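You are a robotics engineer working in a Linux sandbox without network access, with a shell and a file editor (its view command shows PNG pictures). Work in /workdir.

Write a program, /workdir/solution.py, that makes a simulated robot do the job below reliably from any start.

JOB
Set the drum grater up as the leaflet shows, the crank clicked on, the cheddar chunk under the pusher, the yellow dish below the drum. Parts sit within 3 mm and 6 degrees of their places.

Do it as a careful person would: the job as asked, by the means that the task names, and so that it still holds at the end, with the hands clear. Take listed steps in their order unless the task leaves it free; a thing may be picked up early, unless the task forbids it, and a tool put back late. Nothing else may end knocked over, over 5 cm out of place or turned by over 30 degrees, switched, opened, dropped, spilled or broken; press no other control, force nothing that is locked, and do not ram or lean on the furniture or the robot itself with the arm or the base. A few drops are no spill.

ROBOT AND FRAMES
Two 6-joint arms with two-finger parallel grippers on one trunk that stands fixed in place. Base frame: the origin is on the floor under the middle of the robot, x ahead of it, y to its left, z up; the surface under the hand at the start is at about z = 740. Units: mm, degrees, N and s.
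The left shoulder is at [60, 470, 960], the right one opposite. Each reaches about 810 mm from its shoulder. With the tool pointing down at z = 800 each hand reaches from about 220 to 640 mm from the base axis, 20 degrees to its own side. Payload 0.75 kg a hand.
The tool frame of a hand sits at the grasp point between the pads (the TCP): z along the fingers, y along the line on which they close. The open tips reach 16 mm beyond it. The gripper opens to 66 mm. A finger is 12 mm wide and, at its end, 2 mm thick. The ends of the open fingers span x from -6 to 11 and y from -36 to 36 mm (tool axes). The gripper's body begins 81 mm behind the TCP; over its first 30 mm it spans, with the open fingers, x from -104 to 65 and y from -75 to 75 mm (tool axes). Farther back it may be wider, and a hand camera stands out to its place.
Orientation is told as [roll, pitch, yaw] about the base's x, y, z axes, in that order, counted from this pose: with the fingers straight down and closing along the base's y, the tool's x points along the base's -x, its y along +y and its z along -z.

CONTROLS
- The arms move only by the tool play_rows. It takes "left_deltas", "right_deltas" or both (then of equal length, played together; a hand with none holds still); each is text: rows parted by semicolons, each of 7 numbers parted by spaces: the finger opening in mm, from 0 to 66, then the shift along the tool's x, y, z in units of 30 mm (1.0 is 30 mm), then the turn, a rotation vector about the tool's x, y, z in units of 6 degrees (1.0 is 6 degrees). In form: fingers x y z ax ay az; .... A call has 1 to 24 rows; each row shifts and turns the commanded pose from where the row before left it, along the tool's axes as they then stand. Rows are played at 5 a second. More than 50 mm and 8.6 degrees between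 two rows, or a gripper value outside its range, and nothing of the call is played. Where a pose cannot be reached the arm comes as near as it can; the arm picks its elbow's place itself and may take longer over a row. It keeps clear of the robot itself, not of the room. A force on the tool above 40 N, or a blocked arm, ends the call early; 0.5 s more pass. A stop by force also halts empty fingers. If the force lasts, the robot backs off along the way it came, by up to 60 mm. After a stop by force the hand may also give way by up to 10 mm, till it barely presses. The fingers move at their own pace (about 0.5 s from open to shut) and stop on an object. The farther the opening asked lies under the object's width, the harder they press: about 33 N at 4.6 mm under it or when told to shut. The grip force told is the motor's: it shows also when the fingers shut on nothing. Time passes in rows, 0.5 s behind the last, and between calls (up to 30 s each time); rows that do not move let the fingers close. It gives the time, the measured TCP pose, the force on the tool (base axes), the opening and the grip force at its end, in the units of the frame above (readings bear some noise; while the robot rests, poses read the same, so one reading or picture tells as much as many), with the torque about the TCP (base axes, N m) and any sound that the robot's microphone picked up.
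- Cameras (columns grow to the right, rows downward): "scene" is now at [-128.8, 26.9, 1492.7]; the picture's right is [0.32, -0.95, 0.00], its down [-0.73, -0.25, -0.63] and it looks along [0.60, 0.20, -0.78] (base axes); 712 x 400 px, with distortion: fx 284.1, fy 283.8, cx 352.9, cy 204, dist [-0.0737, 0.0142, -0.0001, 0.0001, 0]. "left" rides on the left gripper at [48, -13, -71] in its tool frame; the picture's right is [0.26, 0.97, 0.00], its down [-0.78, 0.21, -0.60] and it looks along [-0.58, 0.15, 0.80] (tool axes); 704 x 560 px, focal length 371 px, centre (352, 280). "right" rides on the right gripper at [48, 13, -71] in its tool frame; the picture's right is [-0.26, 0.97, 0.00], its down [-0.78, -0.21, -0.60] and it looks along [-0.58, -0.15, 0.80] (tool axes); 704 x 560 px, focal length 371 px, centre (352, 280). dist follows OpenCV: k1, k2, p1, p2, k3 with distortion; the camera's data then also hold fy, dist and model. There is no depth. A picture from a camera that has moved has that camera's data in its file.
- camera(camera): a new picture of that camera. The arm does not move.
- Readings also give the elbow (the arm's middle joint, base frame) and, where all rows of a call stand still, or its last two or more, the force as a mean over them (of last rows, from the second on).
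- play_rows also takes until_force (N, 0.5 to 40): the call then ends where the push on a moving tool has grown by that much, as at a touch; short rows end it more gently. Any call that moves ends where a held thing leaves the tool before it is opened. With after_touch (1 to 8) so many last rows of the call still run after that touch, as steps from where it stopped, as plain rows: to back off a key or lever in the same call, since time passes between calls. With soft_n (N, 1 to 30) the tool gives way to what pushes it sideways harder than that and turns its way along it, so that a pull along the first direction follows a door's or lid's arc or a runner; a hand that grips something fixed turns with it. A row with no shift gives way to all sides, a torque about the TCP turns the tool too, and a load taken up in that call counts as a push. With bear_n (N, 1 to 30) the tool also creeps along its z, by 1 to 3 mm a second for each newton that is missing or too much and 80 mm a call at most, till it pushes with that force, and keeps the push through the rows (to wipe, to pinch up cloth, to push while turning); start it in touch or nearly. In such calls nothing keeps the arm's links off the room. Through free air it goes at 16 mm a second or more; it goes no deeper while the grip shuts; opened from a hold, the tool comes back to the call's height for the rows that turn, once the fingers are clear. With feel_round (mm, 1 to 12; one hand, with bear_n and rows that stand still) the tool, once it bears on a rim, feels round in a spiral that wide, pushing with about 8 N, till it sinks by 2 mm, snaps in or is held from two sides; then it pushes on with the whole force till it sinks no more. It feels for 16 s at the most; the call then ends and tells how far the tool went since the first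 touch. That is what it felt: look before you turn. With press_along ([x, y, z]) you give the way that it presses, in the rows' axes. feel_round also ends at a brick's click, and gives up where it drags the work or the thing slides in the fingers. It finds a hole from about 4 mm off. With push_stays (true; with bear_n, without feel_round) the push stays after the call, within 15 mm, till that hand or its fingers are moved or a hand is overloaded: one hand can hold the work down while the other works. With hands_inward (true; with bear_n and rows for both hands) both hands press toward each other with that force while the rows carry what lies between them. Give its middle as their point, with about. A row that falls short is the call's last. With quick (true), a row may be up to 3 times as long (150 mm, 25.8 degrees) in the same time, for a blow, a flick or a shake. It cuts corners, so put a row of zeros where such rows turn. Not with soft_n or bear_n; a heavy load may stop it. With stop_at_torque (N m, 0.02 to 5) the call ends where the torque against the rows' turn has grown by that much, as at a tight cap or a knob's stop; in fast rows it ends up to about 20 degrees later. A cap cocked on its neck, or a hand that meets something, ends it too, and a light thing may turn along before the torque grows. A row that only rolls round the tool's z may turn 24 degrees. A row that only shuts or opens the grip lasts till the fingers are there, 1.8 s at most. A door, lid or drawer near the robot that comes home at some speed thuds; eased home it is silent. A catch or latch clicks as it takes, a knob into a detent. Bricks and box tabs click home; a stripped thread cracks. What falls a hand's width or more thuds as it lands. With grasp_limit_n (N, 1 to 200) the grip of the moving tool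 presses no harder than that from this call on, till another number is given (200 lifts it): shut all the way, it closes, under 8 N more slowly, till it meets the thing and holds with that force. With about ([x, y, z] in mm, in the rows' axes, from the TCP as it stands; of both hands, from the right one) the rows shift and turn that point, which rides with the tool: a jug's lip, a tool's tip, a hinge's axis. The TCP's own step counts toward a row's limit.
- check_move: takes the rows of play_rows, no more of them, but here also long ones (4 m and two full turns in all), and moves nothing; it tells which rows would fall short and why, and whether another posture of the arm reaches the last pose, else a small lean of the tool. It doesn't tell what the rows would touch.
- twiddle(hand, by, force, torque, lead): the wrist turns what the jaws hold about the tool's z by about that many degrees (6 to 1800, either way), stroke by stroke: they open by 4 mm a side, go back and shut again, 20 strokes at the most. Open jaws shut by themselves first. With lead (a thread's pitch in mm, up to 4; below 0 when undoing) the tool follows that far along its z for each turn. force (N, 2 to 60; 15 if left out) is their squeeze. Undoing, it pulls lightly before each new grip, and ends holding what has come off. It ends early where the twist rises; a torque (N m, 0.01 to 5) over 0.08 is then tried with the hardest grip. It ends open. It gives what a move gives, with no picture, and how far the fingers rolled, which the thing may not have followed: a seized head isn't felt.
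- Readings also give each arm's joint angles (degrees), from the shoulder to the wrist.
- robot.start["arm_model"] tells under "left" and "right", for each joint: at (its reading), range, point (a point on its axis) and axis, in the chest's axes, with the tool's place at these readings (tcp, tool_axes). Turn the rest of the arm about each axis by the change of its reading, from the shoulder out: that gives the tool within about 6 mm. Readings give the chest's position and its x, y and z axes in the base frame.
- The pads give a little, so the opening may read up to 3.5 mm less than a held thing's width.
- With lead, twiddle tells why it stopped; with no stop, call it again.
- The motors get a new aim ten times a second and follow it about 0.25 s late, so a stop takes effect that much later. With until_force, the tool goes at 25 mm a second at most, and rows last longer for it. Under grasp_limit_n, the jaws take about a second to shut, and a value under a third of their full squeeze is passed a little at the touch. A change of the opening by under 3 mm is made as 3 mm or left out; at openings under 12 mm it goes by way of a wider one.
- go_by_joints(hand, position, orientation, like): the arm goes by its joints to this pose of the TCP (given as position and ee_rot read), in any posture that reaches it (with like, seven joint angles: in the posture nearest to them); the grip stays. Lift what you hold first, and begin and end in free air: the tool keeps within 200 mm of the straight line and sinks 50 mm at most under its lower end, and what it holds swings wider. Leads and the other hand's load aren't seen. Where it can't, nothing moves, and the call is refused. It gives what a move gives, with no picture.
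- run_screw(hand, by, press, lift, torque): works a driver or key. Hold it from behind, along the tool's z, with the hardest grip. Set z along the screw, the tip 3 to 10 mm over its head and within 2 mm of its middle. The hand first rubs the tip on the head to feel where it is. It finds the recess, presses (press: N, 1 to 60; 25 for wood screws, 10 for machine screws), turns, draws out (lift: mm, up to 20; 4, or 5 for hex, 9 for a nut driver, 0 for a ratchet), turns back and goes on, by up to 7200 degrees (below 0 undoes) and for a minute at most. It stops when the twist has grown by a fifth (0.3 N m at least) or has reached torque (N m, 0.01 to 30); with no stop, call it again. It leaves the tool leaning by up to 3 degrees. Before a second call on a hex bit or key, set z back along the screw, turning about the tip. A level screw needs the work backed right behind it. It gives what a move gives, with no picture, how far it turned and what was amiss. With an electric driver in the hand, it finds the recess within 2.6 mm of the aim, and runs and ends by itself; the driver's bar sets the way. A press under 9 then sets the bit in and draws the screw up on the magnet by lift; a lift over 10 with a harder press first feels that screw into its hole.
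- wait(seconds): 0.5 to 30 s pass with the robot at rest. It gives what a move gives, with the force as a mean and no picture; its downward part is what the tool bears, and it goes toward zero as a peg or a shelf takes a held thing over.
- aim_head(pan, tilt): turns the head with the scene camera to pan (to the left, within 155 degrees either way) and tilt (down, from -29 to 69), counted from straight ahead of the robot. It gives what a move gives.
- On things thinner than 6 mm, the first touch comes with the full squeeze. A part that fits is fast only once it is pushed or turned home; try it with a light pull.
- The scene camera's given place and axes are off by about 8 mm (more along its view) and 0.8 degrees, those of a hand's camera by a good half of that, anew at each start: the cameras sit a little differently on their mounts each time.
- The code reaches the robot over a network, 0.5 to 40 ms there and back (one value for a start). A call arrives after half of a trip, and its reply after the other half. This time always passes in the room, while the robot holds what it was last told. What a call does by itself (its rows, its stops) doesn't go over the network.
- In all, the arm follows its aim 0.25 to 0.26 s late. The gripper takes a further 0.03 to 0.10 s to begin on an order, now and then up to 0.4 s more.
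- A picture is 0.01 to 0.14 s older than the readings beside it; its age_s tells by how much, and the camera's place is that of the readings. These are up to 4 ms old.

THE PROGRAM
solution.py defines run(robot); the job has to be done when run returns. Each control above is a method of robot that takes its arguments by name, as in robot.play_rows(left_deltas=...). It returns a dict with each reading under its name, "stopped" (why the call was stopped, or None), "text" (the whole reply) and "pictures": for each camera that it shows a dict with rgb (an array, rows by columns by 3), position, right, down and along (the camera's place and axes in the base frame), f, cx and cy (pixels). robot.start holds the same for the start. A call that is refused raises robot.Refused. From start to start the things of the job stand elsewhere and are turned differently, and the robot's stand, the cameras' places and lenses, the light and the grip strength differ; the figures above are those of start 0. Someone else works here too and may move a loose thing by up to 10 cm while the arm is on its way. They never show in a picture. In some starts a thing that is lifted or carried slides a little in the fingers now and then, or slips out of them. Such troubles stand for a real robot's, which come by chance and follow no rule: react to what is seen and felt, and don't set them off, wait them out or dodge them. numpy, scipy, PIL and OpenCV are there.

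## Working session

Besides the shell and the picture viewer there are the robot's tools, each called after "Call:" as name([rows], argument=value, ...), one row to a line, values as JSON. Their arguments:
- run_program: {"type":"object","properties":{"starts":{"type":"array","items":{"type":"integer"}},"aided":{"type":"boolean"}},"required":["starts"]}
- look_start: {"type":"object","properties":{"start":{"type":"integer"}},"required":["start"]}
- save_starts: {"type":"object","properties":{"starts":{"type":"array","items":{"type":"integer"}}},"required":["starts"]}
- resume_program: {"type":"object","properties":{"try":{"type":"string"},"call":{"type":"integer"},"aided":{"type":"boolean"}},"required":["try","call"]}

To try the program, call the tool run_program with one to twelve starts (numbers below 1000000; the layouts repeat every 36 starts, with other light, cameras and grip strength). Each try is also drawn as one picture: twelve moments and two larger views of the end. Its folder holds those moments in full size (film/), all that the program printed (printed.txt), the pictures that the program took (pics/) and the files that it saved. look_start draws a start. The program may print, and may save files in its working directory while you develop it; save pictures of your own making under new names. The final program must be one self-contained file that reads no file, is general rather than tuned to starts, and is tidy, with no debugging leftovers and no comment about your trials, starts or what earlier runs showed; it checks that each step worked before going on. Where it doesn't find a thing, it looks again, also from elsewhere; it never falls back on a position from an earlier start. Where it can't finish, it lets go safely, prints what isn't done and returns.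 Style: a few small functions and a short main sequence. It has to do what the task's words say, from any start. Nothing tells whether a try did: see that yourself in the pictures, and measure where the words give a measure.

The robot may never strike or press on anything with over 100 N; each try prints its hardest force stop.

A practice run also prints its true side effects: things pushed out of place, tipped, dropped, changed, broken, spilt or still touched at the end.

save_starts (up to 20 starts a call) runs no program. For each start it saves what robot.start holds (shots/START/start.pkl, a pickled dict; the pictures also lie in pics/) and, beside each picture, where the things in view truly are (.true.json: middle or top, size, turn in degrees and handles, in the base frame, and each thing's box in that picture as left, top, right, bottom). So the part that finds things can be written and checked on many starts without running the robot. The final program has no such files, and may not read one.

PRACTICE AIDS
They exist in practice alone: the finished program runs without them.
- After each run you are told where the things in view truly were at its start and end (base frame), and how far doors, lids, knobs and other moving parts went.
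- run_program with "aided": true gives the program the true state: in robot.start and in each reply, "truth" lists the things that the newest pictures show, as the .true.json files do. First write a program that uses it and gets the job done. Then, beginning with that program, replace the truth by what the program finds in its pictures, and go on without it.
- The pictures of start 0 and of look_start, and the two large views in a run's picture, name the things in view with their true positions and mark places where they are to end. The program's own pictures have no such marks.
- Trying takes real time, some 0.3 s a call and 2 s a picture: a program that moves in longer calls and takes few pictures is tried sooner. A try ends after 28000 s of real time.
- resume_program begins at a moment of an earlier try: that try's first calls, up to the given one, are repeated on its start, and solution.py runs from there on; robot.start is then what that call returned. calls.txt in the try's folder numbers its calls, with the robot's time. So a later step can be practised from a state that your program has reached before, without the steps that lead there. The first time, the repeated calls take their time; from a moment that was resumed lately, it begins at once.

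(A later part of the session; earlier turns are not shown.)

```bash
cd /workdir && cat src/f_world.py
```

```text
# ---------------------------------------------------------------------------------------------------------------- world

WOBBLE = np.array([0.35, 0.35, 0.35, 0.12, 0.12, 0.12])
MODEL_ERROR = np.diag(np.square([0.12, 0.12, 0.12, 0.2, 0.2, 0.2]))
PADS = shift(3, 0, 8)
UP = np.array([0, 0, 40.0])
ON_TABLE = np.array([1e3, 1e3, 0.2, 0.2, 0.2, 1e3])


class World(Belief):
    """The belief about the arms, the cameras and the parts, and how pictures correct it.

    Fixtures are points on all other things; till these have been seen, a lid over the table stands in for them.
    """

    def __init__(self):
        super().__init__()
        self.joints, self.gaps, self.parts, self.margins, self.failed_grasps = {}, {}, [], None, []
        self.fixtures = np.r_[grid(np.arange(220, 680, 15), np.arange(-500, 700, 15), TABLE + 125),
                              grid(680, np.arange(-500, 700, 15), TABLE + np.arange(0, 280, 15))]
        self.put("scene camera", "room", np.eye(4), [5, 5, 9, 0.6, 0.6, 0.6])
        for side in SIDES:
            self.put(f"{side} 0", "room", SHOULDERS[side], [4, 4, 4, 0.4, 0.4, 0.4])
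            for joint, sigma in enumerate((0.5, 0.6, 0.7, 2.7, 2.7, 2.7)):
                self.put(f"{side} {joint + 1}", f"{side} {joint}", np.eye(4), sigma * JOINT_AXES[joint])
            self.put(side, f"{side} 6", FLANGE, WOBBLE)
            self.put(f"{side} camera", side, MOUNTS[side], [3, 3, 5.5, 0.3, 0.3, 0.3])

    def set_arms(self, joints, gaps):
        for side, q in joints.items():
            travel = norm(q - self.joints.get(side, q))
            self.fade(side, np.exp(-travel / 12), WOBBLE)
            for joint, step in enumerate(joint_steps(q)):
                self.frames[f"{side} {joint + 1}"].rest = step
        self.joints, self.gaps = {**self.joints, **joints}, {**self.gaps, **gaps}

    def replay(self, pictures):
        """Goes through earlier pictures with the arms set as they then were."""
        now = self.joints, self.gaps
        for picture in pictures:
            self.set_arms(picture.joints, picture.gaps)
            yield picture
        self.set_arms(*now)

    def offsets(self, side):
        """True joint angles less their readings."""
        return (log6(np.array([self.frames[f"{side} {joint + 1}"].error for joint in range(6)])) * JOINT_AXES).sum(1)

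    def joints_for(self, side, tool):
        """What the joints read when the tool truly is at this pose."""
        return inverse(inv(self.pose(f"{side} 0")) @ tool @ inv(self.frames[side].error)) - self.offsets(side)

    def tool_at(self, side, q):
        return self.pose(f"{side} 0") @ forward(q + self.offsets(side)) @ self.frames[side].error

    def balls(self, side, q=None, gap=None):
        q, gap = self.joints[side] if q is None else q, self.gaps[side] if gap is None else gap
        return placed(self.pose(f"{side} 0"), arm_balls(q + self.offsets(side), gap))

    def held_by(self, side):
        return next((name for name in self.parts if self.frames[name].parent == side), None)

    def add_part(self, name, pose, sigma):
        self.put(name, "room", pose, sigma)
        self.parts = [part for part in SHAPES if part in self.parts or part == name]

    def forget(self, name):
        """Drops a part, and those that sat on it, from what is known."""
        self.parts = [part for part in self.parts if part not in self.borne_by(name)]

    def adopt(self, trial):
        vars(self).update(vars(trial))

    def borne_by(self, name):
        """A part and all that sit on it."""
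        return [name] + [part for child in self.parts if self.frames[child].parent == name for part in self.borne_by(child)]

    @property
    def loose(self):
        return [name for name in SEATS if name in self.parts and self.frames[name].parent == "room"]

    @property
    def undone(self):
        return [name for name in SEATS if not self.sits(name)]

    def nearest_seat(self, name):
        """A part's seat, in the one of its like turns that the part is nearest to; the drum may have any turn."""
        seat, now = SEATS[name], self.pose(name, SEATS[name].host)
        poses = seat.pose @ turn(z=np.arange(0, 360, 0.5)) if name == "drum" else seat_poses(name, seat)
        return replace(seat, pose=poses[apart(now, poses)[1].argmin()])

    def sits(self, name):
        seat = SEATS[name]
        if name not in self.parts or self.frames[name].parent != seat.host:
            return False
        offset = (self.pose(name, seat.host) - seat.pose)[:3, 3]
        return name == "crank" or (abs(offset @ seat.out) < seat.slack[0] and norm(offset) < seat.slack[1])

    def way_out(self, name):
        """The shift that frees a part from the table or from its seat."""
        if self.frames[name].parent == "room":
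            return UP * (name != "base")
        seat = SEATS[name]
        return self.pose(seat.host)[:3, :3] @ seat.out * (seat.depth + 15)

    def points(self, name, count):
        return placed(self.pose(name), SHAPES[name].surface[0][:count])

    def sight(self, side, points):
        return unit(points.mean(0) - self.pose(f"{side} camera")[:3, 3])

    def tool_for(self, side, pose):
        """Where a tool is when the part that it holds is at this pose."""
        return pose @ self.pose(side, self.held_by(side))

    def take(self, name, side, grasp):
        """The shut fingers have centred the part between their pads."""
        pads = self.pose(side) @ PADS
        self.attach(name, side)
        self.loosen(name, [0.7, 3, 0.7, 2, 1.5, 2], pads)
        self.hold_to(name, side, inv(grasp.pose), [1e3, 0.4, 1e3, 1, 1e3, 1], pads)
        pivot = shift(*pads[:3, 3])
        local = self.pose("room", name) @ pivot
        self.move(name, local @ turn(z=0.7 * grasp.skew) @ inv(local))
        self.loosen(name, [0, 0, 0, 0, 0, 0.45 * grasp.skew], pivot)

    def doubt(self, name, slide=4):
        """Allows for a part being about so many mm from where it was thought to be between the pads or in its seat."""
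        parent = self.frames[name].parent
        if parent in SIDES:
            self.loosen(name, [slide, 0.2, slide, 0.5, 2.5 * slide, 0.5], self.pose(parent) @ PADS)
        elif parent in SHAPES:
            self.loosen(name, np.hypot(SEATS[name].play, [0, 0, slide, 0, 0, 0]))

    def seat(self, name, seat):
        self.put(name, seat.host, seat.pose, seat.play)

    def shake(self):
        """Allows for what a hand's work on the grater may have shifted."""
        self.loosen("base", [0.7, 0.7, 0, 0, 0, 0.4])
        for name in self.parts:
            if self.frames[name].parent in SHAPES:
                self.fade(name, 0.6, SEATS[name].play)

    def middle(self, name):
        """A frame with the room's axes in a part's middle."""
        return shift(*placed(self.pose(name), SHAPES[name].centre[None])[0])

    def set_down(self, name, within=np.inf):
        """The part has been left on the table, where it may have shifted a little."""
        self.attach(name, "room")
        self.loosen(name, [2, 2, 2, 2, 2, 2], self.middle(name))
        self.stand(name, within)

    def stand(self, name, within=np.inf):
        """Takes in that a part lies in its nearest rest, unless it is not within so many mm and degrees of that."""
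        pose, shape = self.pose(name), SHAPES[name]
        ups = (rests_of(name)[:, None] @ SYMMETRIES[name])[..., 2, :3].reshape(-1, 3)
        up = pose[:3, :3] @ ups[np.argmax(ups @ pose[2, :3])]
        if name == "drum" and abs(pose[2, 2]) < 0.7:
            up = unit([0, 0, 1] - pose[2, 2] * pose[:3, 2])
        centre = self.middle(name)
        level = centre @ turn(*np.degrees(np.cross(up, [0, 0, 1]))) @ inv(centre) @ pose
        level[2, 3] += TABLE - placed(level, shape.corners)[:, 2].min()
        if max(apart(pose, level)) < within:
            self.hold_to(name, "room", level, ON_TABLE * (4 if name == "crank" else 1), centre)

    def unhidden(self, points, camera, but=None, eye=None):
        """Which points, given in the camera's frame, nothing hides from it; eye is its pose if that is to be another."""
        room = inv(self.pose(camera) if eye is None else eye)
        faces, hidden, bulky = [], np.zeros(len(points), bool), BALL_RADII > 12
        for side in SIDES:
            own = camera.startswith(side)
            faces.append(placed(self.pose(side, camera) if own else room @ self.pose(side), fingers(self.gaps[side], 1.5).faces))
            if not own:
                hidden |= behind_balls(points, placed(room, self.balls(side)[bulky]), BALL_RADII[bulky] + 6)
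        for name in self.parts:
            shape, view = SHAPES[name], room @ self.pose(name)
            in_line = norm(np.cross(unit(points), placed(view, shape.centre[None])), axis=1) < shape.radius
            if name not in (but, "chute") and in_line.any():
                faces.append(placed(view, shape.faces))
        return ~hidden & ~behind_faces(points, np.concatenate(faces))

    def edges_in(self, picture, name, view, count):
        """Points on the edges that a picture should show of a part at the pose view; of one in its seat, few will do."""
        points, directions = outline(SHAPES[name], view, count * (6 if self.frames[name].parent in SHAPES else 1))
        seen = placed(view, points)
        keep = np.flatnonzero(picture.covers(seen) & self.unhidden(seen, picture.camera, name))
        if len(keep) and np.ptp(picture.project(seen[keep]), axis=0).max() < 20:
            keep = keep[:0]
        return points[keep], directions[keep]

    def track(self, name, picture, least=0.4):
        """Fits a part to a picture and learns from a good fit; gives the fit's quality, or None if little of it shows."""
        view, jacobian, cov = self.relative(name, picture.camera)
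        cov, twist = cov + MODEL_ERROR, np.zeros(6)
        points, directions = self.edges_in(picture, name, view, 160)
        if len(points) < 30:
            return None
        points, directions = (values[::len(points) // 160 + 1] for values in (points, directions))
        pull = pixel_jacobian(picture, view, points, picture.edge_pixels(view, points, directions)[1])
        if np.mean((pull @ cov * pull).sum(1)) > 2 ** 2:
            twist = search_twist(lambda steps, wide: picture.edge_support(view @ steps, points, directions, wide).mean(1), cov)
        points, directions = self.edges_in(picture, name, view @ se3(twist), 400)
        if len(points) < 70:
            return None
        twist, after, quality = fit_edges(picture, view, points, directions, cov, twist)
        if quality >= least:
            self.fuse(jacobian, cov, twist, after)
        return quality

    def read_turn(self, name, pictures):
        """Turns a part to the one of its look-alike poses whose edges the pictures show best; gives the lead it has."""
        turns, nudges, votes = LOOKALIKES[name], shift(*grid(*[np.linspace(-2, 2, 9)] * 2, 0).T), 0
        for picture in self.replay(pictures):
            supports = (picture.edge_support(view @ nudges, *self.edges_in(picture, name, view, 600), False)
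                        for view in self.pose(name, picture.camera) @ turns)
            votes += np.array([(support - 0.25).sum(1).max() for support in supports])
        self.move(name, turns[votes.argmax()])
        self.loosen(name, [0.5, 0.5, 1, 0, 0, 3])
        return votes.max() - np.median(votes)

    def calibrate_mount(self, side, picture):
        """Learns where a hand's camera sits from the outline of the fingers."""
        view, jacobian, cov = self.relative(side, picture.camera)
        cov = cov + np.diag(np.square([0.5, 0.5, 0.5, 0.3, 0.3, 0.3]))
        points, directions = outline(fingers(self.gaps[side]), view, 700, creases=False)
        keep = (points[:, 2] > -42) & picture.covers(placed(view, points))
        points, directions = points[keep], directions[keep]
        black = cv2.erode(picture.rgb.max(2), np.ones((9, 9)))[None] < 70

        def score(steps, wide):
            support = picture.edge_support(view @ steps, points[::3], directions[::3], wide)
            return (support * picture.read(black, 0, picture.project(placed(view @ steps, points[::3])))).mean(1)

        twist, after, quality = fit_edges(picture, view, points, directions, cov, search_twist(score, cov, 8000))
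        if quality > 0.3:
            self.fuse(jacobian, cov, twist, after)
        return quality
```

```bash
cd /workdir && cat src/g_finding.py
```

```text
# -------------------------------------------------------------------------------------------------------------- finding

COLOURS = {  # mean and spread of a picture's tones, counted from those of the table
    "wood": ((-0.05, -0.02, 0), (0.3, 0.14, 0.03)), "any": ((-0.5, -0.1, -0.05), (0.8, 0.6, 0.25)),
    "teal": ((-0.3, -1.05, 0.25), (0.5, 0.35, 0.13)), "yellow": ((-0.15, 0.45, 0.27), (0.4, 0.25, 0.1)),
    "orange": ((-0.25, 0.6, 0.17), (0.5, 0.35, 0.1)), "white": ((0.15, -0.45, -0.055), (0.4, 0.25, 0.03)),
    "steel": ((-0.3, -0.13, -0.04), (0.3, 0.2, 0.035)), "clear": ((-0.3, -0.33, 0), (0.3, 0.17, 0.035))}
SIGHTS = (turn(z=137.508 * np.arange(200)) @ turn(y=np.degrees(np.arccos(np.linspace(-0.995, 0.995, 200)))))
CELL = 6
TOP_X, TOP_Y = np.arange(200, 860, CELL), np.arange(-420, 620, CELL)
TOP = grid(TOP_X, TOP_Y, TABLE)
IN_REACH = (TOP[:, 0] < 770) & (np.hypot(TOP[:, 0] - 60, np.abs(TOP[:, 1]) - 470) < 790)
FOUND = 0.5
SEARCH_ORDER = "base", "housing", "dish", "drum", "cheddar", "pusher", "column", "crank", "chute"


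@cache
def aspects(name):
    """For each line of sight to a part: points on its edges, their directions, points on its faces, their colours."""
    shape, found = SHAPES[name], []
    surface, faces = (values[:250] for values in shape.surface)
    colours = np.array([list(COLOURS).index(colour) for colour in shape.colours[faces]])
    for view in inv(shift(*shape.centre) @ SIGHTS @ shift(z=-300 - 3 * shape.radius)):
        points, directions = outline(shape, view, 120)
        edges = np.linspace(0, len(points) - 1, 44).astype(int)
        spots = np.resize(np.flatnonzero(~behind_faces(placed(view, surface), placed(view, shape.faces))), 20)
        found.append((points[edges], directions[edges], surface[spots], colours[spots]))
    return [np.array(values) for values in zip(*found)]


@cache
def tumbles_of(name):
    """Grounded poses with every side of a part up, in one of which it lies if it has fallen against something."""
    poses = []
    for pose in inv(SIGHTS):
        if all((SYMMETRIES[name][:, :3, :3] @ pose[2, :3] @ known[2, :3]).max() < 0.98 for known in poses):
            poses.append(grounded(name, pose))
    return np.array(poses)


def turned(name, rest):
    """A part's rest at all the turns about the vertical in which it looks different."""
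    period = 360 / (rest[2, :3] @ SYMMETRIES[name][:, :3, :3] @ rest[2, :3] > 0.99).sum()
    count = round(period / min(700 / SHAPES[name].radius, 15))
    return turn(z=np.arange(count) * period / count) @ rest


def top_cells(points):
    """Which of the places on the table's top lie under the points."""
    x, y = (np.clip(np.rint((points[..., k] - marks[0]) / CELL), 0, len(marks) - 1) for k, marks in enumerate((TOP_X, TOP_Y)))
    return (x * len(TOP_Y) + y).astype(int)


def pooled(results):
    """Weighted mean of the values from several views, drawn toward zero where few of them count."""
    return sum(values * weights for values, weights in results) / (sum(weights for _, weights in results) + 0.5)


def spread_out(points, costs, count, spacing):
    """The cheapest points that keep some distance from each other."""
    chosen = []
    while len(chosen) < count and np.isfinite(costs).any():
        chosen.append(points[np.argmin(costs)])
        costs = np.where(norm(points - chosen[-1], axis=1) < spacing, np.inf, costs)
    return np.reshape(chosen, (-1, 3))


def table_edge(wood, inward):
    """How far each place lies inside the straight edge, facing about this way, that best parts wood from the rest."""
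    depths = turn(z=inward + np.arange(-6, 6.1, 0.5))[:, :3, 0] @ TOP.T
    order = np.argsort(-depths)
    angle, rank = np.unravel_index(wood[order].cumsum(1).argmax(), order.shape)
    return depths[angle] - depths[angle, order[angle, rank]]


class View:
    """A picture of the table, with how well each pixel suits each colour and where the robot hides the table."""

    def __init__(self, world, picture):
        self.picture, eye = picture, inv(world.pose(picture.camera))
        self.open = self.clear = np.ones((1, *picture.rgb.shape[:2]), np.uint8)
        for side in SIDES:
            if picture.camera.startswith(side):
                for face in picture.project(placed(world.pose(side, picture.camera), fingers(world.gaps[side], 2.5).faces)):
                    cv2.fillConvexPoly(self.open[0], face.astype(np.int32), 0)
                continue
            for ball, radius in zip(placed(eye, world.balls(side)), BALL_RADII + 8):
                if ball[2] > 2 * radius:
                    cv2.circle(self.open[0], picture.project(ball).astype(int).tolist(), int(radius * picture.f / ball[2]), 0, -1)
        middle = placed(eye, grid(np.arange(340, 640, 10), np.arange(-170, 360, 10), TABLE))
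        wood = picture.read(picture.tones[None], 0, picture.project(middle[self.shows(middle)]))
        tones = picture.tones - np.median(wood if len(wood) > 20 else picture.tones.reshape(-1, 3), 0)
        odds = np.array([np.exp(-0.5 * cv2.transform(np.square((tones - np.float32(mean)) / np.float32(spread)), np.ones((1, 3))))
                         / float(np.prod(spread)) for mean, spread in COLOURS.values()])
        odds[0] *= 3
        self.tints = odds / (odds[0] + odds[1] + odds * (np.arange(len(odds)) > 1)[:, None, None] + 1e-9)

    def mask(self, things):
        """From now on, leaves out the pixels that show these things, which are given with their poses in the camera."""
        self.clear = self.open.copy()
        for name, view in things:
            corners = placed(view, SHAPES[name].corners)
            if corners[:, 2].min() > 20:
                hull = cv2.convexHull(self.picture.project(corners).astype(np.int32))
                cv2.fillConvexPoly(self.clear[0], hull, 0)
                cv2.polylines(self.clear[0], [hull], True, 0, 9)

    def shows(self, points):
        """Which points, given in the camera's frame, fall on pixels that show neither the robot nor masked things."""
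        return self.picture.covers(points) & (self.picture.read(self.clear, 0, self.picture.project(points)) > 0)

    def blobs(self, name, points):
        """How much more the pixels at some points suit a part's colours than those round them."""
        tints = self.tints[[list(COLOURS).index(colour) for colour in set(SHAPES[name].colours)]].max(0)
        size = int(0.8 * SHAPES[name].radius * self.picture.f / np.median(points[:, 2]).clip(300))
        contrast = cv2.blur(tints, (size, size)) - cv2.blur(tints, (4 * size, 4 * size))
        return self.picture.read(contrast[None], 0, self.picture.project(points))

    def likeness(self, name, views, nudges):
        """How well a thing's edges and colours match at each pose with each nudge, and the share of it that shows."""
        picture, centres = self.picture, placed(views, SHAPES[name].centre[None])
        sights = np.einsum("nab,na->nb", views[:, :3, :3], centres[:, 0])
        points, directions, spots, colours = (values[(sights @ SIGHTS[:, :3, 2].T).argmax(1)] for values in aspects(name))
        steps = picture.project(centres + nudges) - picture.project(centres)

        def matches(maps, layers, seen):
            shown = self.shows(seen)
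            values = maps.take(picture.index(layers, picture.project(seen))[:, None]
                               + np.rint(steps).clip(-99, 99).astype(int) @ [[1], [picture.size[0]]], mode="clip")
            return (values @ shown[..., None])[..., 0] / (shown.sum(1, keepdims=True) + 1), shown.mean(1, keepdims=True)

        edges, share = matches(picture.edge_maps[1], edge_layers(picture.edge_pixels(views, points, directions)[1]),
                               placed(views, points))
        return edges + 0.5 * matches(self.tints, colours, placed(views, spots))[0], share


class Survey:
    """Pictures of the table from several places, and the search for things in them."""

    def __init__(self, world, pictures, spots):
        self.world, self.spots, self.leaflets = world, spots, np.zeros((0, 4, 4))
        self.views = [View(world, picture) for picture in world.replay(pictures)]

    def eyes(self, count=None, but=()):
        """The first views, with the leaflets and all but some parts masked, each with the room's pose in its camera."""
        world, eyes = self.world, []
        things = [(name, world.pose(name)) for name in world.parts if name not in but]
        things += [("leaflet", pose) for pose in self.leaflets]
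        for picture, view in zip(world.replay([view.picture for view in self.views[:count]]), self.views):
            eyes.append((view, inv(world.pose(picture.camera))))
            view.mask([(name, eyes[-1][1] @ pose) for name, pose in things])
        return eyes

    def vacant(self, points, margin=5):
        """Which points lie neither under a leaflet nor behind it."""
        across, behind, _ = placed(inv(self.leaflets), points).T
        return ((np.abs(across) > 210 + margin) | (behind < -margin)).all(-1)

    def track(self, world, name, count=None):
        """Fits a part to the first views and gives the mean quality, which is drawn down if few of them show it."""
        fits = [world.track(name, picture) for picture in world.replay([view.picture for view in self.views[:count]])]
        fits = [fit for fit in fits if fit is not None]
        return (sum(fits) + 0.15) / (len(fits) + 0.5)

    def places(self, name, eyes, height, count, room):
        """Places on the table, with so much room round them, where a part's colours stand out at this height."""
        centres, taken = TOP + [0, 0, height], Obstacles(self.world, self.world.borne_by(name))
        hints = pooled([(view.blobs(name, seen := placed(eye, centres)), view.shows(seen)) for view, eye in eyes])
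        return spread_out(TOP, -hints * IN_REACH * self.vacant(TOP) * (taken.rough[taken.cells(centres)] > room), count, 22)

    def guesses(self, name, eyes, propped):
        """Batches of poses that are worth a trial."""
        if name == "leaflet":
            feet = grid(np.arange(580, 820, 35), np.arange(-250, 900, 35), TABLE)
            return [shift(*feet[self.vacant(feet, 150)].T) @ turn(z=angle) for angle in np.arange(-130, -50, 2.5)]
        centre = SHAPES[name].centre[None]
        if propped:
            places = self.places(name, eyes, placed(tumbles_of(name), centre)[..., 2].mean() + 5, 8, 0)
            return [(shift(*places.T)[:, None] @ turned(name, rest)).reshape(-1, 4, 4) for rest in tumbles_of(name)]
        return [shift(*place) @ turned(name, rest) for rest in rests_of(name)
                for place in self.places(name, eyes, placed(rest, centre)[0, 2], self.spots, 12)]

    def candidates(self, name, eyes, propped):
        """A few unlike poses in which a thing matches the views best."""
        shape, poses, scores, best = SHAPES[name], [], [], []
        nudges = grid(*[np.arange(-12, 13, 6)] * 2, [2, 15]) if propped else grid(*[np.arange(-15, 16, 5)] * 2, 0)
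        for batch in self.guesses(name, eyes, propped):
            merit = pooled([view.likeness(name, eye @ batch, nudges @ eye[:3, :3].T) for view, eye in eyes])
            poses.append(shift(*nudges[merit.argmax(1)].T) @ batch)
            scores.append(merit.max(1))
        poses, scores, probes = np.concatenate(poses), np.concatenate(scores), shape.centre + 0.5 * shape.radius * np.eye(3)
        least = 0.8 * scores.max()
        while len(best) < (16 if propped else 6) and scores.max() > least:
            best.append(poses[scores.argmax()])
            for twin in placed(best[-1] @ SYMMETRIES[name], probes):
                scores[norm(placed(poses, probes) - twin, axis=2).max(1) < 8 + 0.2 * shape.radius] = 0
        return best

    def polish(self, name, eyes, pose, sigma):
        """The pose, within sigma of the given one, whose edges all views together show best."""
        middle, sights = shift(*placed(pose, SHAPES[name].centre[None])[0]), []
        for view, eye in eyes:
            points, directions = outline(SHAPES[name], eye @ pose, 90)
            if (shown := view.shows(placed(eye @ pose, points))).any():
                sights.append((view.picture, eye @ middle, points[shown], directions[shown], shown.mean()))

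        def score(steps, wide):
            return pooled([(picture.edge_support(at @ steps @ inv(middle) @ pose, points, directions, wide).mean(1), share)
                           for picture, at, points, directions, share in sights])

        return middle @ se3(search_twist(score, np.diag(np.square(sigma)), 600)) @ inv(middle) @ pose

    def locate(self, name, searched=None, checked=None, propped=False):
        """The quality of a thing's best fit, and a copy of the world with it there; so many views are searched and checked."""
        eyes = self.eyes(searched, self.world.borne_by(name) + ["base", "dish"] * propped)
        sigma, fits = np.array([5, 5, 5, 8, 8, 8] if propped else [4, 4, 0.5, 0.5, 0.5, 7]), [(0, None)]
        for pose in self.candidates(name, eyes, propped):
            for share in () if searched else (1, 0.5):
                pose = self.polish(name, eyes, pose, share * sigma)
            trial = deepcopy(self.world)
            trial.add_part(name, pose, [1] * 6)
            trial.loosen(name, [15, 15, 1, 1, 1, 5] if searched else 0.5 * sigma, trial.middle(name))
            trial.stand(name, 4)
            fits.append((self.track(trial, name, checked), trial))
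        return max(fits, key=lambda fit: fit[0])

    def find_leaflets(self):
        self.leaflets = self.leaflets[:0]
        for _ in range(2):
            quality, found = self.locate("leaflet", 1, 1)
            if quality < FOUND:
                return
            self.leaflets = np.r_[self.leaflets, [found.pose("leaflet")]]

    def map_table(self):
        """Notes how far each place is from the table's edge, and what stands on the table besides the parts."""
        world, heights = self.world, np.array([0, 7, 15, 23, 31])
        cells = TOP + np.outer(heights, [0, 0, 1])[:, None]
        shown = bare = 0
        for view, eye in self.eyes():
            picture, seen = view.picture, placed(eye, cells)
            counts = view.shows(seen)
            shown, bare = shown + counts, bare + (counts & (picture.read(view.tints, 0, picture.project(seen)) > 0.4))
        wood, (x, y, _) = bare[0] - 0.75 * shown[0], TOP.T
        world.margins = np.minimum(table_edge(wood * ((x < 360) & (np.abs(y - 80) < 230)), 0),
                                   table_edge(wood * ((y < -100) & (np.abs(x - 470) < 180)), 90))
        clutter = cells[1:][(shown[1:] >= 3) & (bare[1:] == 0) & (world.margins > 20)]
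        world.fixtures = np.concatenate([clutter, *placed(self.leaflets, SHAPES["leaflet"].surface[0][::2])])

    def confirm(self, name):
        """How well a part fits where it was; from a good fit the world learns."""
        trial = deepcopy(self.world)
        if trial.frames[name].parent == "room":
            trial.set_down(name, within=4)
        elif name == "crank":
            trial.read_turn(name, [view.picture for view in self.views])
        elif not trial.sits(name):
            trial.doubt(name)
        quality = self.track(trial, name)
        if quality > FOUND:
            self.world.adopt(trial)
        return quality

    def search(self, name, least, propped):
        """Takes a part to be where it fits best, if that fit is good enough; gives its quality, or else zero."""
        quality, found = self.locate(name, None if self.world.parts else 1, propped=propped)
        if quality > least + 0.1 * propped:
            self.world.adopt(found)
            return quality
        return 0

    def find_parts(self):
        """Confirms the known parts and searches for the others; gives those that are nowhere to be seen."""
        world, doubts = self.world, {}
        self.find_leaflets()
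        for name in SEARCH_ORDER:
            quality = self.confirm(name) if name in world.parts else 0
            if quality > FOUND:
                continue
            if name in world.parts and world.frames[name].parent != "room":
                self.search(name, max(FOUND + 0.1, quality + 0.25), False)
            elif quality := self.search(name, FOUND, False):
                doubts[name] = quality
            elif name == "base":
                return [name]
            else:
                world.forget(name)
                doubts[name] = FOUND - 0.05
        for name, quality in doubts.items():
            if quality < 0.62 and name != "base":
                self.search(name, quality, True)
        self.find_leaflets()
        self.map_table()
        return [name for name in SEARCH_ORDER if name not in world.parts]
```

```bash
cd /workdir && cat src/h_plan.py src/i_rig.py src/j_survey.py
```

```text
# ------------------------------------------------------------------------------------------------------------- planning

STANDOFF = 55
MIDDLE = np.array([360, 0, TABLE])
DECK_EDGE = np.array([182, 838])
BALL_ROOM = 1.2 * BALL_RADII + 1.5
STRAIN_ZONE = np.array([20, 20, 45, 90, 35, 30])


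def other(side):
    return "right" if side == "left" else "left"


class Obstacles:
    """What an arm has to keep clear of: the things on the table, ghosts of parts where they will be, and the other arm.

    That arm counts where it is and at the tool poses in sweep.
    """
    CORNER, CELL, CELLS = np.array([160, -480, TABLE]), 8, np.array([84, 140, 48])

    def __init__(self, world, without=(), arm=None, sweep=(), ghosts=()):
        things = [*((name, world.pose(name)) for name in world.parts if name not in without), *ghosts]
        clouds = [placed(pose, SHAPES[name].surface[0]) for name, pose in things]
        self.tree = cKDTree(np.concatenate(clouds + [world.fixtures]), balanced_tree=False)
        empty = np.ones(self.CELLS, bool)
        empty[self.cells(self.tree.data)] = False
        self.rough = self.CELL * distance_transform_edt(empty)
        self.arm = [] if arm is None else world.balls(arm, world.joints_for(arm, np.array([world.pose(arm), *sweep])))

    def cells(self, points):
        return tuple(np.moveaxis(np.clip(np.rint((points - self.CORNER) / self.CELL), 0, self.CELLS - 1).astype(int), -1, 0))

    def clearance(self, centres, radii):
        """Least free distance of each set of balls."""
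        deck = norm(np.maximum(centres[..., ::2] - DECK_EDGE, 0), axis=-1)
        free = np.minimum(deck, centres[..., 2] - TABLE + 0.14 * radii)
        for balls in self.arm:
            free = np.minimum(free, (cdist(centres.reshape(-1, 3), balls) - BALL_ROOM - 10).min(1).reshape(free.shape))
        things = self.rough[self.cells(centres)]
        near = (things < np.minimum(radii + 16, 36)) & (np.minimum(free, things) - radii > -12).all(-1, keepdims=True)
        things[near] = self.tree.query(centres[near], eps=0.05)[0]
        return (np.minimum(free, things) - radii).min(-1)


def strain(q):
    """Cost of a posture, which grows toward the joint limits."""
    room = np.minimum(q - JOINT_LIMITS[0], JOINT_LIMITS[1] - q)
    return np.where(room.min(-1) < 6, np.inf, 3 * (np.maximum(1 - room / STRAIN_ZONE, 0) ** 2).sum(-1))


def spaced(corners, pace=1.0):
    """Postures along straight joint moves from corner to corner, a row apart, slower at both ends."""
    dense = np.concatenate([np.linspace(a, b, 12)[:-1] for a, b in zip(corners, corners[1:])] + [corners[-1:]])
    tools = forward(dense)
    travel, swing = apart(tools[:-1], tools[1:])
    rows = np.r_[0, np.cumsum(np.max([travel / 25, swing / 5.5, np.abs(np.diff(dense, axis=0)).max(1) / 7], 0) / pace + 1e-6)]
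    speeds = np.ones(int(rows[-1]) + 2)
    speeds[[0, -1]] = 0.5
    marks = speeds.cumsum() / speeds.sum() * rows[-1]
    return np.column_stack([np.interp(marks, rows, joint) for joint in dense.T])


def route(world, side, goal, gap):
    """Corners of a free way through joint space for an arm and what it holds."""
    start, load = world.joints[side], world.held_by(side)
    obstacles = Obstacles(world, [load], other(side))
    cargo = np.zeros((0, 3)) if load is None else placed(world.pose(load, side), SHAPES[load].surface[0][:80])
    radii = np.r_[BALL_ROOM, np.full(len(cargo), 5)]

    def free(q):
        return obstacles.clearance(np.concatenate([world.balls(side, q, gap), placed(world.tool_at(side, q), cargo)], -2), radii)

    def cost(corners):
        path = spaced(corners, 0.6)
        room, low = free(path), np.clip(TABLE + 150 - world.tool_at(side, path)[:, 2, 3], 0, 40) * (load is None)
        least = np.interp(np.arange(len(path)), [3, 8], [tight[0], 0])
        if (room < np.minimum(least, np.interp(np.arange(len(path))[::-1], [3, 8], [tight[1], 0]))).any():
            return np.inf
        return len(room) + (np.maximum(25 - room, 0) ** 2 + low).sum() / 30

    def raised(q, height):
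        return np.clip(world.joints_for(side, shift(z=height) @ world.tool_at(side, q)), *(JOINT_LIMITS + [[5], [-5]]))

    tight = np.minimum(free(np.array([start, goal])) - 1, 0)
    if tight[1] < -12:
        raise Stuck(f"no room for the {side} arm")
    ways = [[start, goal]] + [[start, raised((start + goal) / 2, height), goal] for height in (50, 120)]
    ways += [[start, raised(start, up), raised(goal, down), goal] for up in (1, 60, 140) for down in (1, 60, 140)]
    for scatter in (10, 20, 35):
        costs = [cost(np.array(way)) for way in ways]
        if min(costs) < np.inf:
            return np.array(ways[np.argmin(costs)])
        ways = [[start, *(raised(q + RANDOM.normal(0, scatter, 6) * [1, 1, 1, 2, 1, 2], 60) for q in (start, goal)), goal]
                for _ in range(60)]
    raise Stuck(f"no free way for the {side} arm")


def viewpoint(world, side, points, distance, unlike=(), sweep=()):
    """A posture from which a hand's camera sees most of the points, across the lines of sight given in unlike."""
    count, target, camera = 6000, points.mean(0), f"{side} camera"
    bearing, roll = RANDOM.uniform(0, 360, (2, count))
    slant, reach = RANDOM.uniform(100, 170, count), distance * 2.4 ** RANDOM.uniform(0, 1, count)
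    eyes = shift(*target) @ turn(z=bearing) @ turn(y=slant) @ shift(z=-reach) @ turn(z=roll) @ turn(x=-19)
    q = world.joints_for(side, eyes @ world.pose(side, camera))
    costs = strain(q) / 3 + 2 * reach / distance + norm(q - world.joints[side], axis=1) / 150
    costs += sum(2.5 * (unit(target - eyes[:, :3, 3]) @ sight) ** 2 for sight in unlike)
    order = np.argsort(costs)[:min(1200, np.isfinite(costs).sum())]
    order = order[Obstacles(world, (), other(side), sweep).clearance(world.balls(side, q[order]), BALL_ROOM) > 12][:40]
    if not len(order):
        raise Trouble(f"no viewpoint for the {side} camera")
    shown = [world.unhidden(placed(inv(eyes[k]), points), camera, eye=eyes[k]).mean() for k in order]
    return q[order[np.argmin(costs[order] - 3 * np.array(shown) / (max(shown) + 1e-6))]]


@dataclass
class Grasp:
    """Tool poses in a part's frame, each with the width between the pads, a cost and whether it will do for seating.

    A grasp with a skew stands at that angle to the part's faces, and the part turns to suit the shutting fingers.
    """
    pose: np.ndarray
    width: np.ndarray
    cost: np.ndarray
    seats: np.ndarray
    skew: np.ndarray

    def __getitem__(self, index):
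        return Grasp(*(values[index] for values in vars(self).values()))

    @property
    def opening(self):
        return np.minimum(self.width + 16 + 0.6 * np.abs(self.skew), OPEN)


def joined(grasps):
    return Grasp(*map(np.concatenate, zip(*(vars(some).values() for some in grasps))))


def approaches(pinches):
    """All ways to come at the pinches."""
    angles, flips = (values.ravel() for values in np.meshgrid(np.arange(0, 360, 15), [0, 180]))
    return joined(Grasp(pinch.frame @ turn(y=angles) @ turn(z=flips) @ shift(-3, 0, pinch.tip - 16),
                        *(np.full(len(angles), value) for value in (pinch.width, pinch.cost, pinch.seats, 0)))
                  for pinch in pinches)


def clear_of(name, grasps):
    """Those of the grasps that leave the open fingers clear of the part."""
    tree = cKDTree(SHAPES[name].surface[0])
    balls = placed(grasps.pose @ shift(z=-np.arange(0, 50, 6))[:, None], hand_balls(grasps.opening))
    return grasps[(tree.query(balls)[0] - 1.1 * BALL_RADII[:balls.shape[-2]]).min((0, 2)) > 1.5]


@cache
def grasps_of(name):
    return clear_of(name, approaches(PINCHES[name]))


def stretched_grasps(name, pose):
    """Grasps for an arm that has to stretch: less deep, or swung about the vertical."""
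    grasps = approaches(PINCHES[name])
    tools = pose @ grasps.pose
    upright = np.flatnonzero((np.abs(tools[:, 2, 1]) < 0.2) & (tools[:, 2, 2] < -0.2))
    index, skews, short = grid(upright, [-28, -14, 0, 14, 28], [0, 4]).T
    some, tools = grasps[index.astype(int)], tools[index.astype(int)]
    pads = shift(*(tools @ PADS)[:, :3, 3].T)
    swung = inv(pose) @ pads @ turn(z=skews) @ inv(pads) @ tools @ shift(z=-short)
    return clear_of(name, Grasp(swung, some.width, some.cost + np.abs(skews) / 7 + short / 2, skews > np.inf, skews))


def grasp_costs(world, obstacles, grasps, poses, lift=UP):
    """Cost for each hand, pose of a part and grasp, where the hand can come at the part and carry it off by lift."""
    tools = poses[:, None] @ grasps.pose
    costs = np.full((len(SIDES), *tools.shape[:2]), np.inf)
    level = np.nonzero(tools[..., 2, 2] < 0.1)
    tools = tools[level]
    stations = np.array([tools, tools @ shift(z=-STANDOFF), shift(*lift) @ tools, tools @ shift(z=-15)])
    for side, side_costs in zip(SIDES, costs):
        q = world.joints_for(side, stations)
        effort = strain(q).max(0) + np.where(np.abs(q - q[0]).max((0, 2)) > 40, np.inf, 0)
        fine = np.isfinite(effort)
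        where, room = tuple(index[fine] for index in level), np.full(fine.sum(), 50.0)
        for posture in q[:, fine]:
            free = room > 0
            balls = world.balls(side, posture[free], grasps.opening[where[1][free]])[:, :-5]
            room[free] = np.minimum(room[free], obstacles.clearance(balls, BALL_ROOM[:-5]))
        side_costs[where] = np.where(room > 0, effort[fine] + np.maximum(1 - room / 12, 0) ** 2, np.inf)
    return costs + grasps.cost / 2


def first_grasps(world, name, obstacles, held):
    """A part's grasps and their costs for each hand where it is; if it is held, by that grasp alone."""
    grasps, pose = grasps_of(name), world.pose(name)
    if held is None:
        costs = grasp_costs(world, obstacles, grasps, pose[None], world.way_out(name))[:, 0]
        if costs.min() > 3 and world.frames[name].parent == "room":
            grasps = joined([grasps, stretched_grasps(name, pose)])
            costs = grasp_costs(world, obstacles, grasps, pose[None], world.way_out(name))[:, 0]
        for failed in (pose for part, pose in world.failed_grasps if part == name):
            distance, angle = apart((SYMMETRIES[name] @ failed)[:, None], grasps.pose)
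            costs += 0.8 * ((distance < 10) & (angle < 20)).any(0)
        return grasps, costs
    side = world.frames[name].parent
    grasps = joined([replace(held, pose=world.pose(side, name))[None], grasps])
    costs = np.full((len(SIDES), len(grasps.cost)), np.inf)
    costs[list(SIDES).index(side), 0] = 0
    return grasps, costs


def stopovers(world, name, obstacles, count, place_costs):
    """Poses, spread over the cheapest places on the table, in which a part can be put down, and a cost for each."""
    shape = SHAPES[name]
    room = np.minimum(obstacles.rough[obstacles.cells(TOP[:, None] + np.outer([15, 50], [0, 0, 1]))].min(1), world.margins + 15)
    costs = place_costs + (70 - np.minimum(room, 70)) / 18
    spots = spread_out(TOP, np.where(room < 0.45 * shape.radius + 15, np.inf, costs), count, 50)
    rests = (rests_of(name)[:, None] @ SYMMETRIES[name][:1 if name == "drum" else None]).reshape(-1, 4, 4)
    rests = rests[np.sort(np.unique(rests[:, 2, :3].round(1) + 0, axis=0, return_index=True)[1])]
    same = rests[:, 2, :3] @ world.pose(name)[2, :3] > 0.7
    turns = turn(z=np.arange(0, 360, 12 if name == "drum" else 24) + RANDOM.uniform(0, 24, (len(spots), 1)))
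    poses = shift(*spots.T)[:, None, None] @ turns[:, :, None] @ rests
    points = placed(poses, shape.surface[0][:100])
    free = np.minimum(obstacles.rough[obstacles.cells(points)], world.margins[top_cells(points)] + 5).min(-1) > 18
    costs = np.where(same | (rests[:, 2, 2] > 0.99), 0, 3) + 0.07 * np.arange(len(spots))[:, None, None]
    return poses[free], np.broadcast_to(costs, free.shape)[free]


@dataclass
class Move:
    """One hand takes a part by a grasp and brings it to one of some poses."""
    side: str
    grasp: Grasp
    pose: np.ndarray
    index: int


def cheapest(costs, grasps, poses, name):
    """The move with the least of the costs, which are given for each hand, pose and grasp."""
    if np.isinf(costs.min(initial=np.inf)):
        raise Stuck(f"no way to take the {name} and bring it there")
    side, index, grasp = np.unravel_index(costs.argmin(), costs.shape)
    return Move(list(SIDES)[side], grasps[grasp], poses[index], index)


def plan_transfer(world, name, goals, entry, goal_costs, held=None):
    """The first move of the cheapest series that brings a part to one of the goals, which come first among the poses."""
    around = Obstacles(world, [name])
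    grasps, pick = first_grasps(world, name, around, held)
    direct = np.full((len(SIDES), len(goals), len(grasps.cost)), np.inf)
    direct[..., grasps.seats] = grasp_costs(world, around, grasps[grasps.seats], goals, entry) + goal_costs[..., None]
    if (pick + direct.min(1)).min() < direct.min() + 5:
        return cheapest(pick[:, None] + direct, grasps, goals, name)
    for spots, tries in ((10, 80), (24, 250)):
        luck = RANDOM.uniform(0, 3, len(grasps.cost))
        some = np.unique([np.argsort(cost + luck)[:tries] for cost in (pick.min(0), direct.min((0, 1)), grasps.cost)])
        stops, stop_costs = stopovers(world, name, around, spots, norm(TOP - MIDDLE, axis=1) / 110)
        at_stops, ends = grasp_costs(world, around, grasps[some], stops), direct[..., some]
        for _ in range(3):
            onward = (at_stops + ends.min(1)[:, None]).min((0, 2)) + stop_costs + 3
            ends = np.concatenate([direct[..., some], at_stops + onward[:, None]], 1)
        costs = pick[:, None, some] + ends
        if costs.min() < np.inf or np.isinf(pick.min() + direct.min()):
            break
    return cheapest(costs, grasps[some], np.r_[goals, stops], name)


def plan_aside(world, name, ghosts, held=None):
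    """The move that puts a part down away from the middle, clear of the ghosts, and in reach once these are real."""
    grasps, pick = first_grasps(world, name, Obstacles(world, [name]), held)
    some = np.argsort(pick.min(0) + RANDOM.uniform(0, 1, len(grasps.cost)))[:min(60, np.isfinite(pick).any(0).sum())]
    later = Obstacles(world, [name] * (held is not None), ghosts=ghosts)
    places = np.maximum(200 - norm(TOP - MIDDLE, axis=1), 0) / 50 + norm(TOP - world.pose(name)[:3, 3], axis=1) / 200
    for spots in (16, 60):
        stops, stop_costs = stopovers(world, name, later, spots, places + np.maximum(TOP[:, 0] - 560, 0) / 30)
        costs = pick[:, None, some] + grasp_costs(world, later, grasps[some], stops) + stop_costs[:, None]
        if costs.min(initial=np.inf) < np.inf:
            break
    return cheapest(costs, grasps[some], stops, name)


def plan_guide(world, name, grasps, ways, way_costs, arm=None):
    """The best hand, but for arm, and grasp to lead a part, without lifting it, through the poses of one of the ways."""
    obstacles = Obstacles(world, world.borne_by(name) + [world.held_by(arm)], arm)
    costs = grasp_costs(world, obstacles, grasps, ways.reshape(-1, 4, 4), np.zeros(3))
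    costs[[side == arm for side in SIDES]] = np.inf
    return cheapest(costs.reshape(len(SIDES), *ways.shape[:2], -1).max(2) + way_costs[:, None], grasps, ways[:, -1], name)


# ------------------------------------------------------------------------------------------------------------------ rig

FRICTION = np.array([0.3, 0.15, 0.42, 0.05, 0.08, 0.22])
LOAD_FRICTION = np.array([0, 0.48, 0, 0, 0, 0])
COMPLIANCE = np.array([0.45, 0.22, 0.25, 1.1, 0.46, 1.5]) / 1000
PARK = {side: np.array([-15 * sign, -5, 95, 0, 85, 0]) for side, sign in SIDES.items()}


class Arm:
    """Writes postures as rows whose commands lead each joint by its load and its friction."""

    def __init__(self, q):
        self.opening = OPEN
        self.rest_at(q)

    def rest_at(self, q):
        self.goal, self.lead, self.aim = q, np.zeros(6), forward(borne(q))

    def row(self, q, relax=False, load=0):
        """The row that leads to a posture, in which the joints are to bear some more torque."""
        self.lead = np.zeros(6) if relax else np.clip(self.lead + (q - self.goal) / 0.1, -1, 1)
        friction = FRICTION + LOAD_FRICTION * np.abs(borne(q) - q)
        aim = forward(borne(q) + friction * self.lead + COMPLIANCE * load)
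        step = log6(inv(self.aim) @ aim) / [30, 30, 30, 6, 6, 6]
        self.goal, self.aim = q, aim
        return " ".join(f"{value:.5f}" for value in (self.opening, *step))


class Rig:
    """The robot's controls, kept in step with the world."""

    def __init__(self, robot):
        self.robot, self.world, self.grasps, self.last_pinch, self.clicked = robot, World(), {}, [], False
        self.read(robot.start)
        self.arms = {side: Arm(self.world.joints[side]) for side in SIDES}

    def read(self, reply):
        joints = {}
        for side in SIDES:
            roll, pitch, yaw = reply[f"{side}_ee_rot"]
            tool = shift(*reply[f"{side}_position"]) @ turn(z=yaw) @ turn(y=pitch) @ turn(x=roll) @ turn(y=180)
            joints[side] = inverse(inv(SHOULDERS[side]) @ tool)
        self.world.set_arms(joints, {side: reply[f"{side}_finger_gap"] for side in SIDES})
        self.reply = reply
        self.clicked |= "snap" in reply["text"] or "click" in reply["text"]

    def held(self, name):
        """The grasp by which a part is held, or None."""
        return self.grasps.get(self.world.frames[name].parent)

    def picture(self, camera, shot=None):
        shot = shot or self.robot.camera(camera=camera)["pictures"][camera]
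        if camera == "scene":
            self.world.frames["scene camera"].rest = axes(shot["right"], shot["down"], shot["along"], shot["position"])
        self.newest = Picture(f"{camera} camera", shot, self.world.joints, self.world.gaps)
        return self.newest

    def play(self, rows, **options):
        """Plays rows for one or both arms."""
        for first in range(0, len(next(iter(rows.values()))), 24):
            texts = {f"{side}_deltas": ";".join(lines[first:first + 24]) for side, lines in rows.items()}
            try:
                self.read(self.robot.play_rows(**texts, **options))
                fault = self.reply["stopped"] or ("out of reach" in self.reply["text"] and "a pose is out of reach")
            except self.robot.Refused as refusal:
                fault = refusal
            if fault:
                for side in rows:
                    self.arms[side].rest_at(self.world.joints[side])
                raise Trouble(fault)

    def follow(self, side, path, free=True):
        """Goes along the postures and stops; in free air, what the arm then falls short is made up by the next move."""
        arm = self.arms[side]
        self.play({side: [arm.row(q) for q in (*path, path[-1], path[-1])] + [arm.row(path[-1], relax=True)]})
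        if free:
            arm.rest_at(self.world.joints[side])

    def travel(self, side, goal):
        gap = self.world.gaps[side] if self.world.held_by(side) else max(self.world.gaps[side], self.arms[side].opening)
        self.follow(side, spaced(route(self.world, side, goal, gap)))

    def line(self, side, tool, step):
        """Postures on the straight way from where an arm is told to be to a tool pose."""
        start = self.world.tool_at(side, self.arms[side].goal)
        distance, angle = apart(start, tool)
        count = int(max(distance, 3 * angle) / step) + 1
        path = self.world.joints_for(side, between(start, tool, np.arange(1, count + 1) / count))
        if joint_room(path).min() < min(-3, joint_room(self.arms[side].goal) - 1):
            raise Trouble(f"the {side} arm cannot reach")
        return path

    def slide(self, side, tool, step=10, free=True):
        self.follow(side, self.line(side, tool, step), free)

    def settle(self, side, tool, within=0.7, tries=5):
        """Slides to a tool pose and corrects till the readings are that near."""
        for _ in range(tries):
            distance, angle = apart(self.world.pose(side), tool)
            if max(distance, angle) < within:
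                return
            self.slide(side, tool)

    def grip(self, side, opening, **options):
        arm = self.arms[side]
        arm.opening = opening
        self.play({side: [arm.row(arm.goal) for _ in range(2)]}, **options)


# --------------------------------------------------------------------------------------------------------------- survey

OVERVIEWS = {"left": [[-46, -22, 129, 13, 65, 29], [-42, 25, 75, 2, 36, 124], [7, -4, 111, -34, 47, -148]],
             "right": [[32, 0, 94, 0, 88, -54], [53, 34, 56, -15, 51, -140], [2, 0, 120, 69, 48, 95]]}


def park(rig, *sides):
    for side in sorted(sides, key=lambda side: -rig.world.pose(side)[1, 3] * SIDES[side]):
        if np.abs(rig.world.joints[side] - PARK[side]).max() > 5:
            rig.travel(side, PARK[side])


def clear_posture(world, side, q, scatter):
    """A posture well clear of everything, as near to q as may be after scattering it by so many degrees."""
    spreads = np.linspace(scatter, scatter + 10, 200)[:, None] * [1, 0.7, 0.7, 2, 1.3, 4]
    options = q + spreads * RANDOM.standard_normal(spreads.shape)
    room = Obstacles(world, (), other(side)).clearance(world.balls(side, options, OPEN), BALL_ROOM)
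    return options[np.argmax(np.minimum(room, 20) * (joint_room(options) > 8))]


def overview(rig, scatter):
    """Pictures of the whole table from the head and from above with both hands."""
    park(rig, *SIDES)
    rig.read(rig.robot.aim_head(pan=4 + RANDOM.uniform(-scatter, scatter), tilt=50))
    pictures = [rig.picture("scene")]
    for side, postures in OVERVIEWS.items():
        rig.arms[side].opening = OPEN
        for q in postures:
            rig.travel(side, clear_posture(rig.world, side, q, scatter))
            pictures.append(rig.picture(side))
        park(rig, side)
    return pictures


def survey(rig):
    """Finds all parts, looking again from other places for those that it misses."""
    for scatter in (0, 6, 9):
        missing = Survey(rig.world, overview(rig, scatter), 20 + 5 * scatter).find_parts()
        if not missing:
            return
    raise Trouble(f"cannot find the {' and the '.join(missing)}")
```

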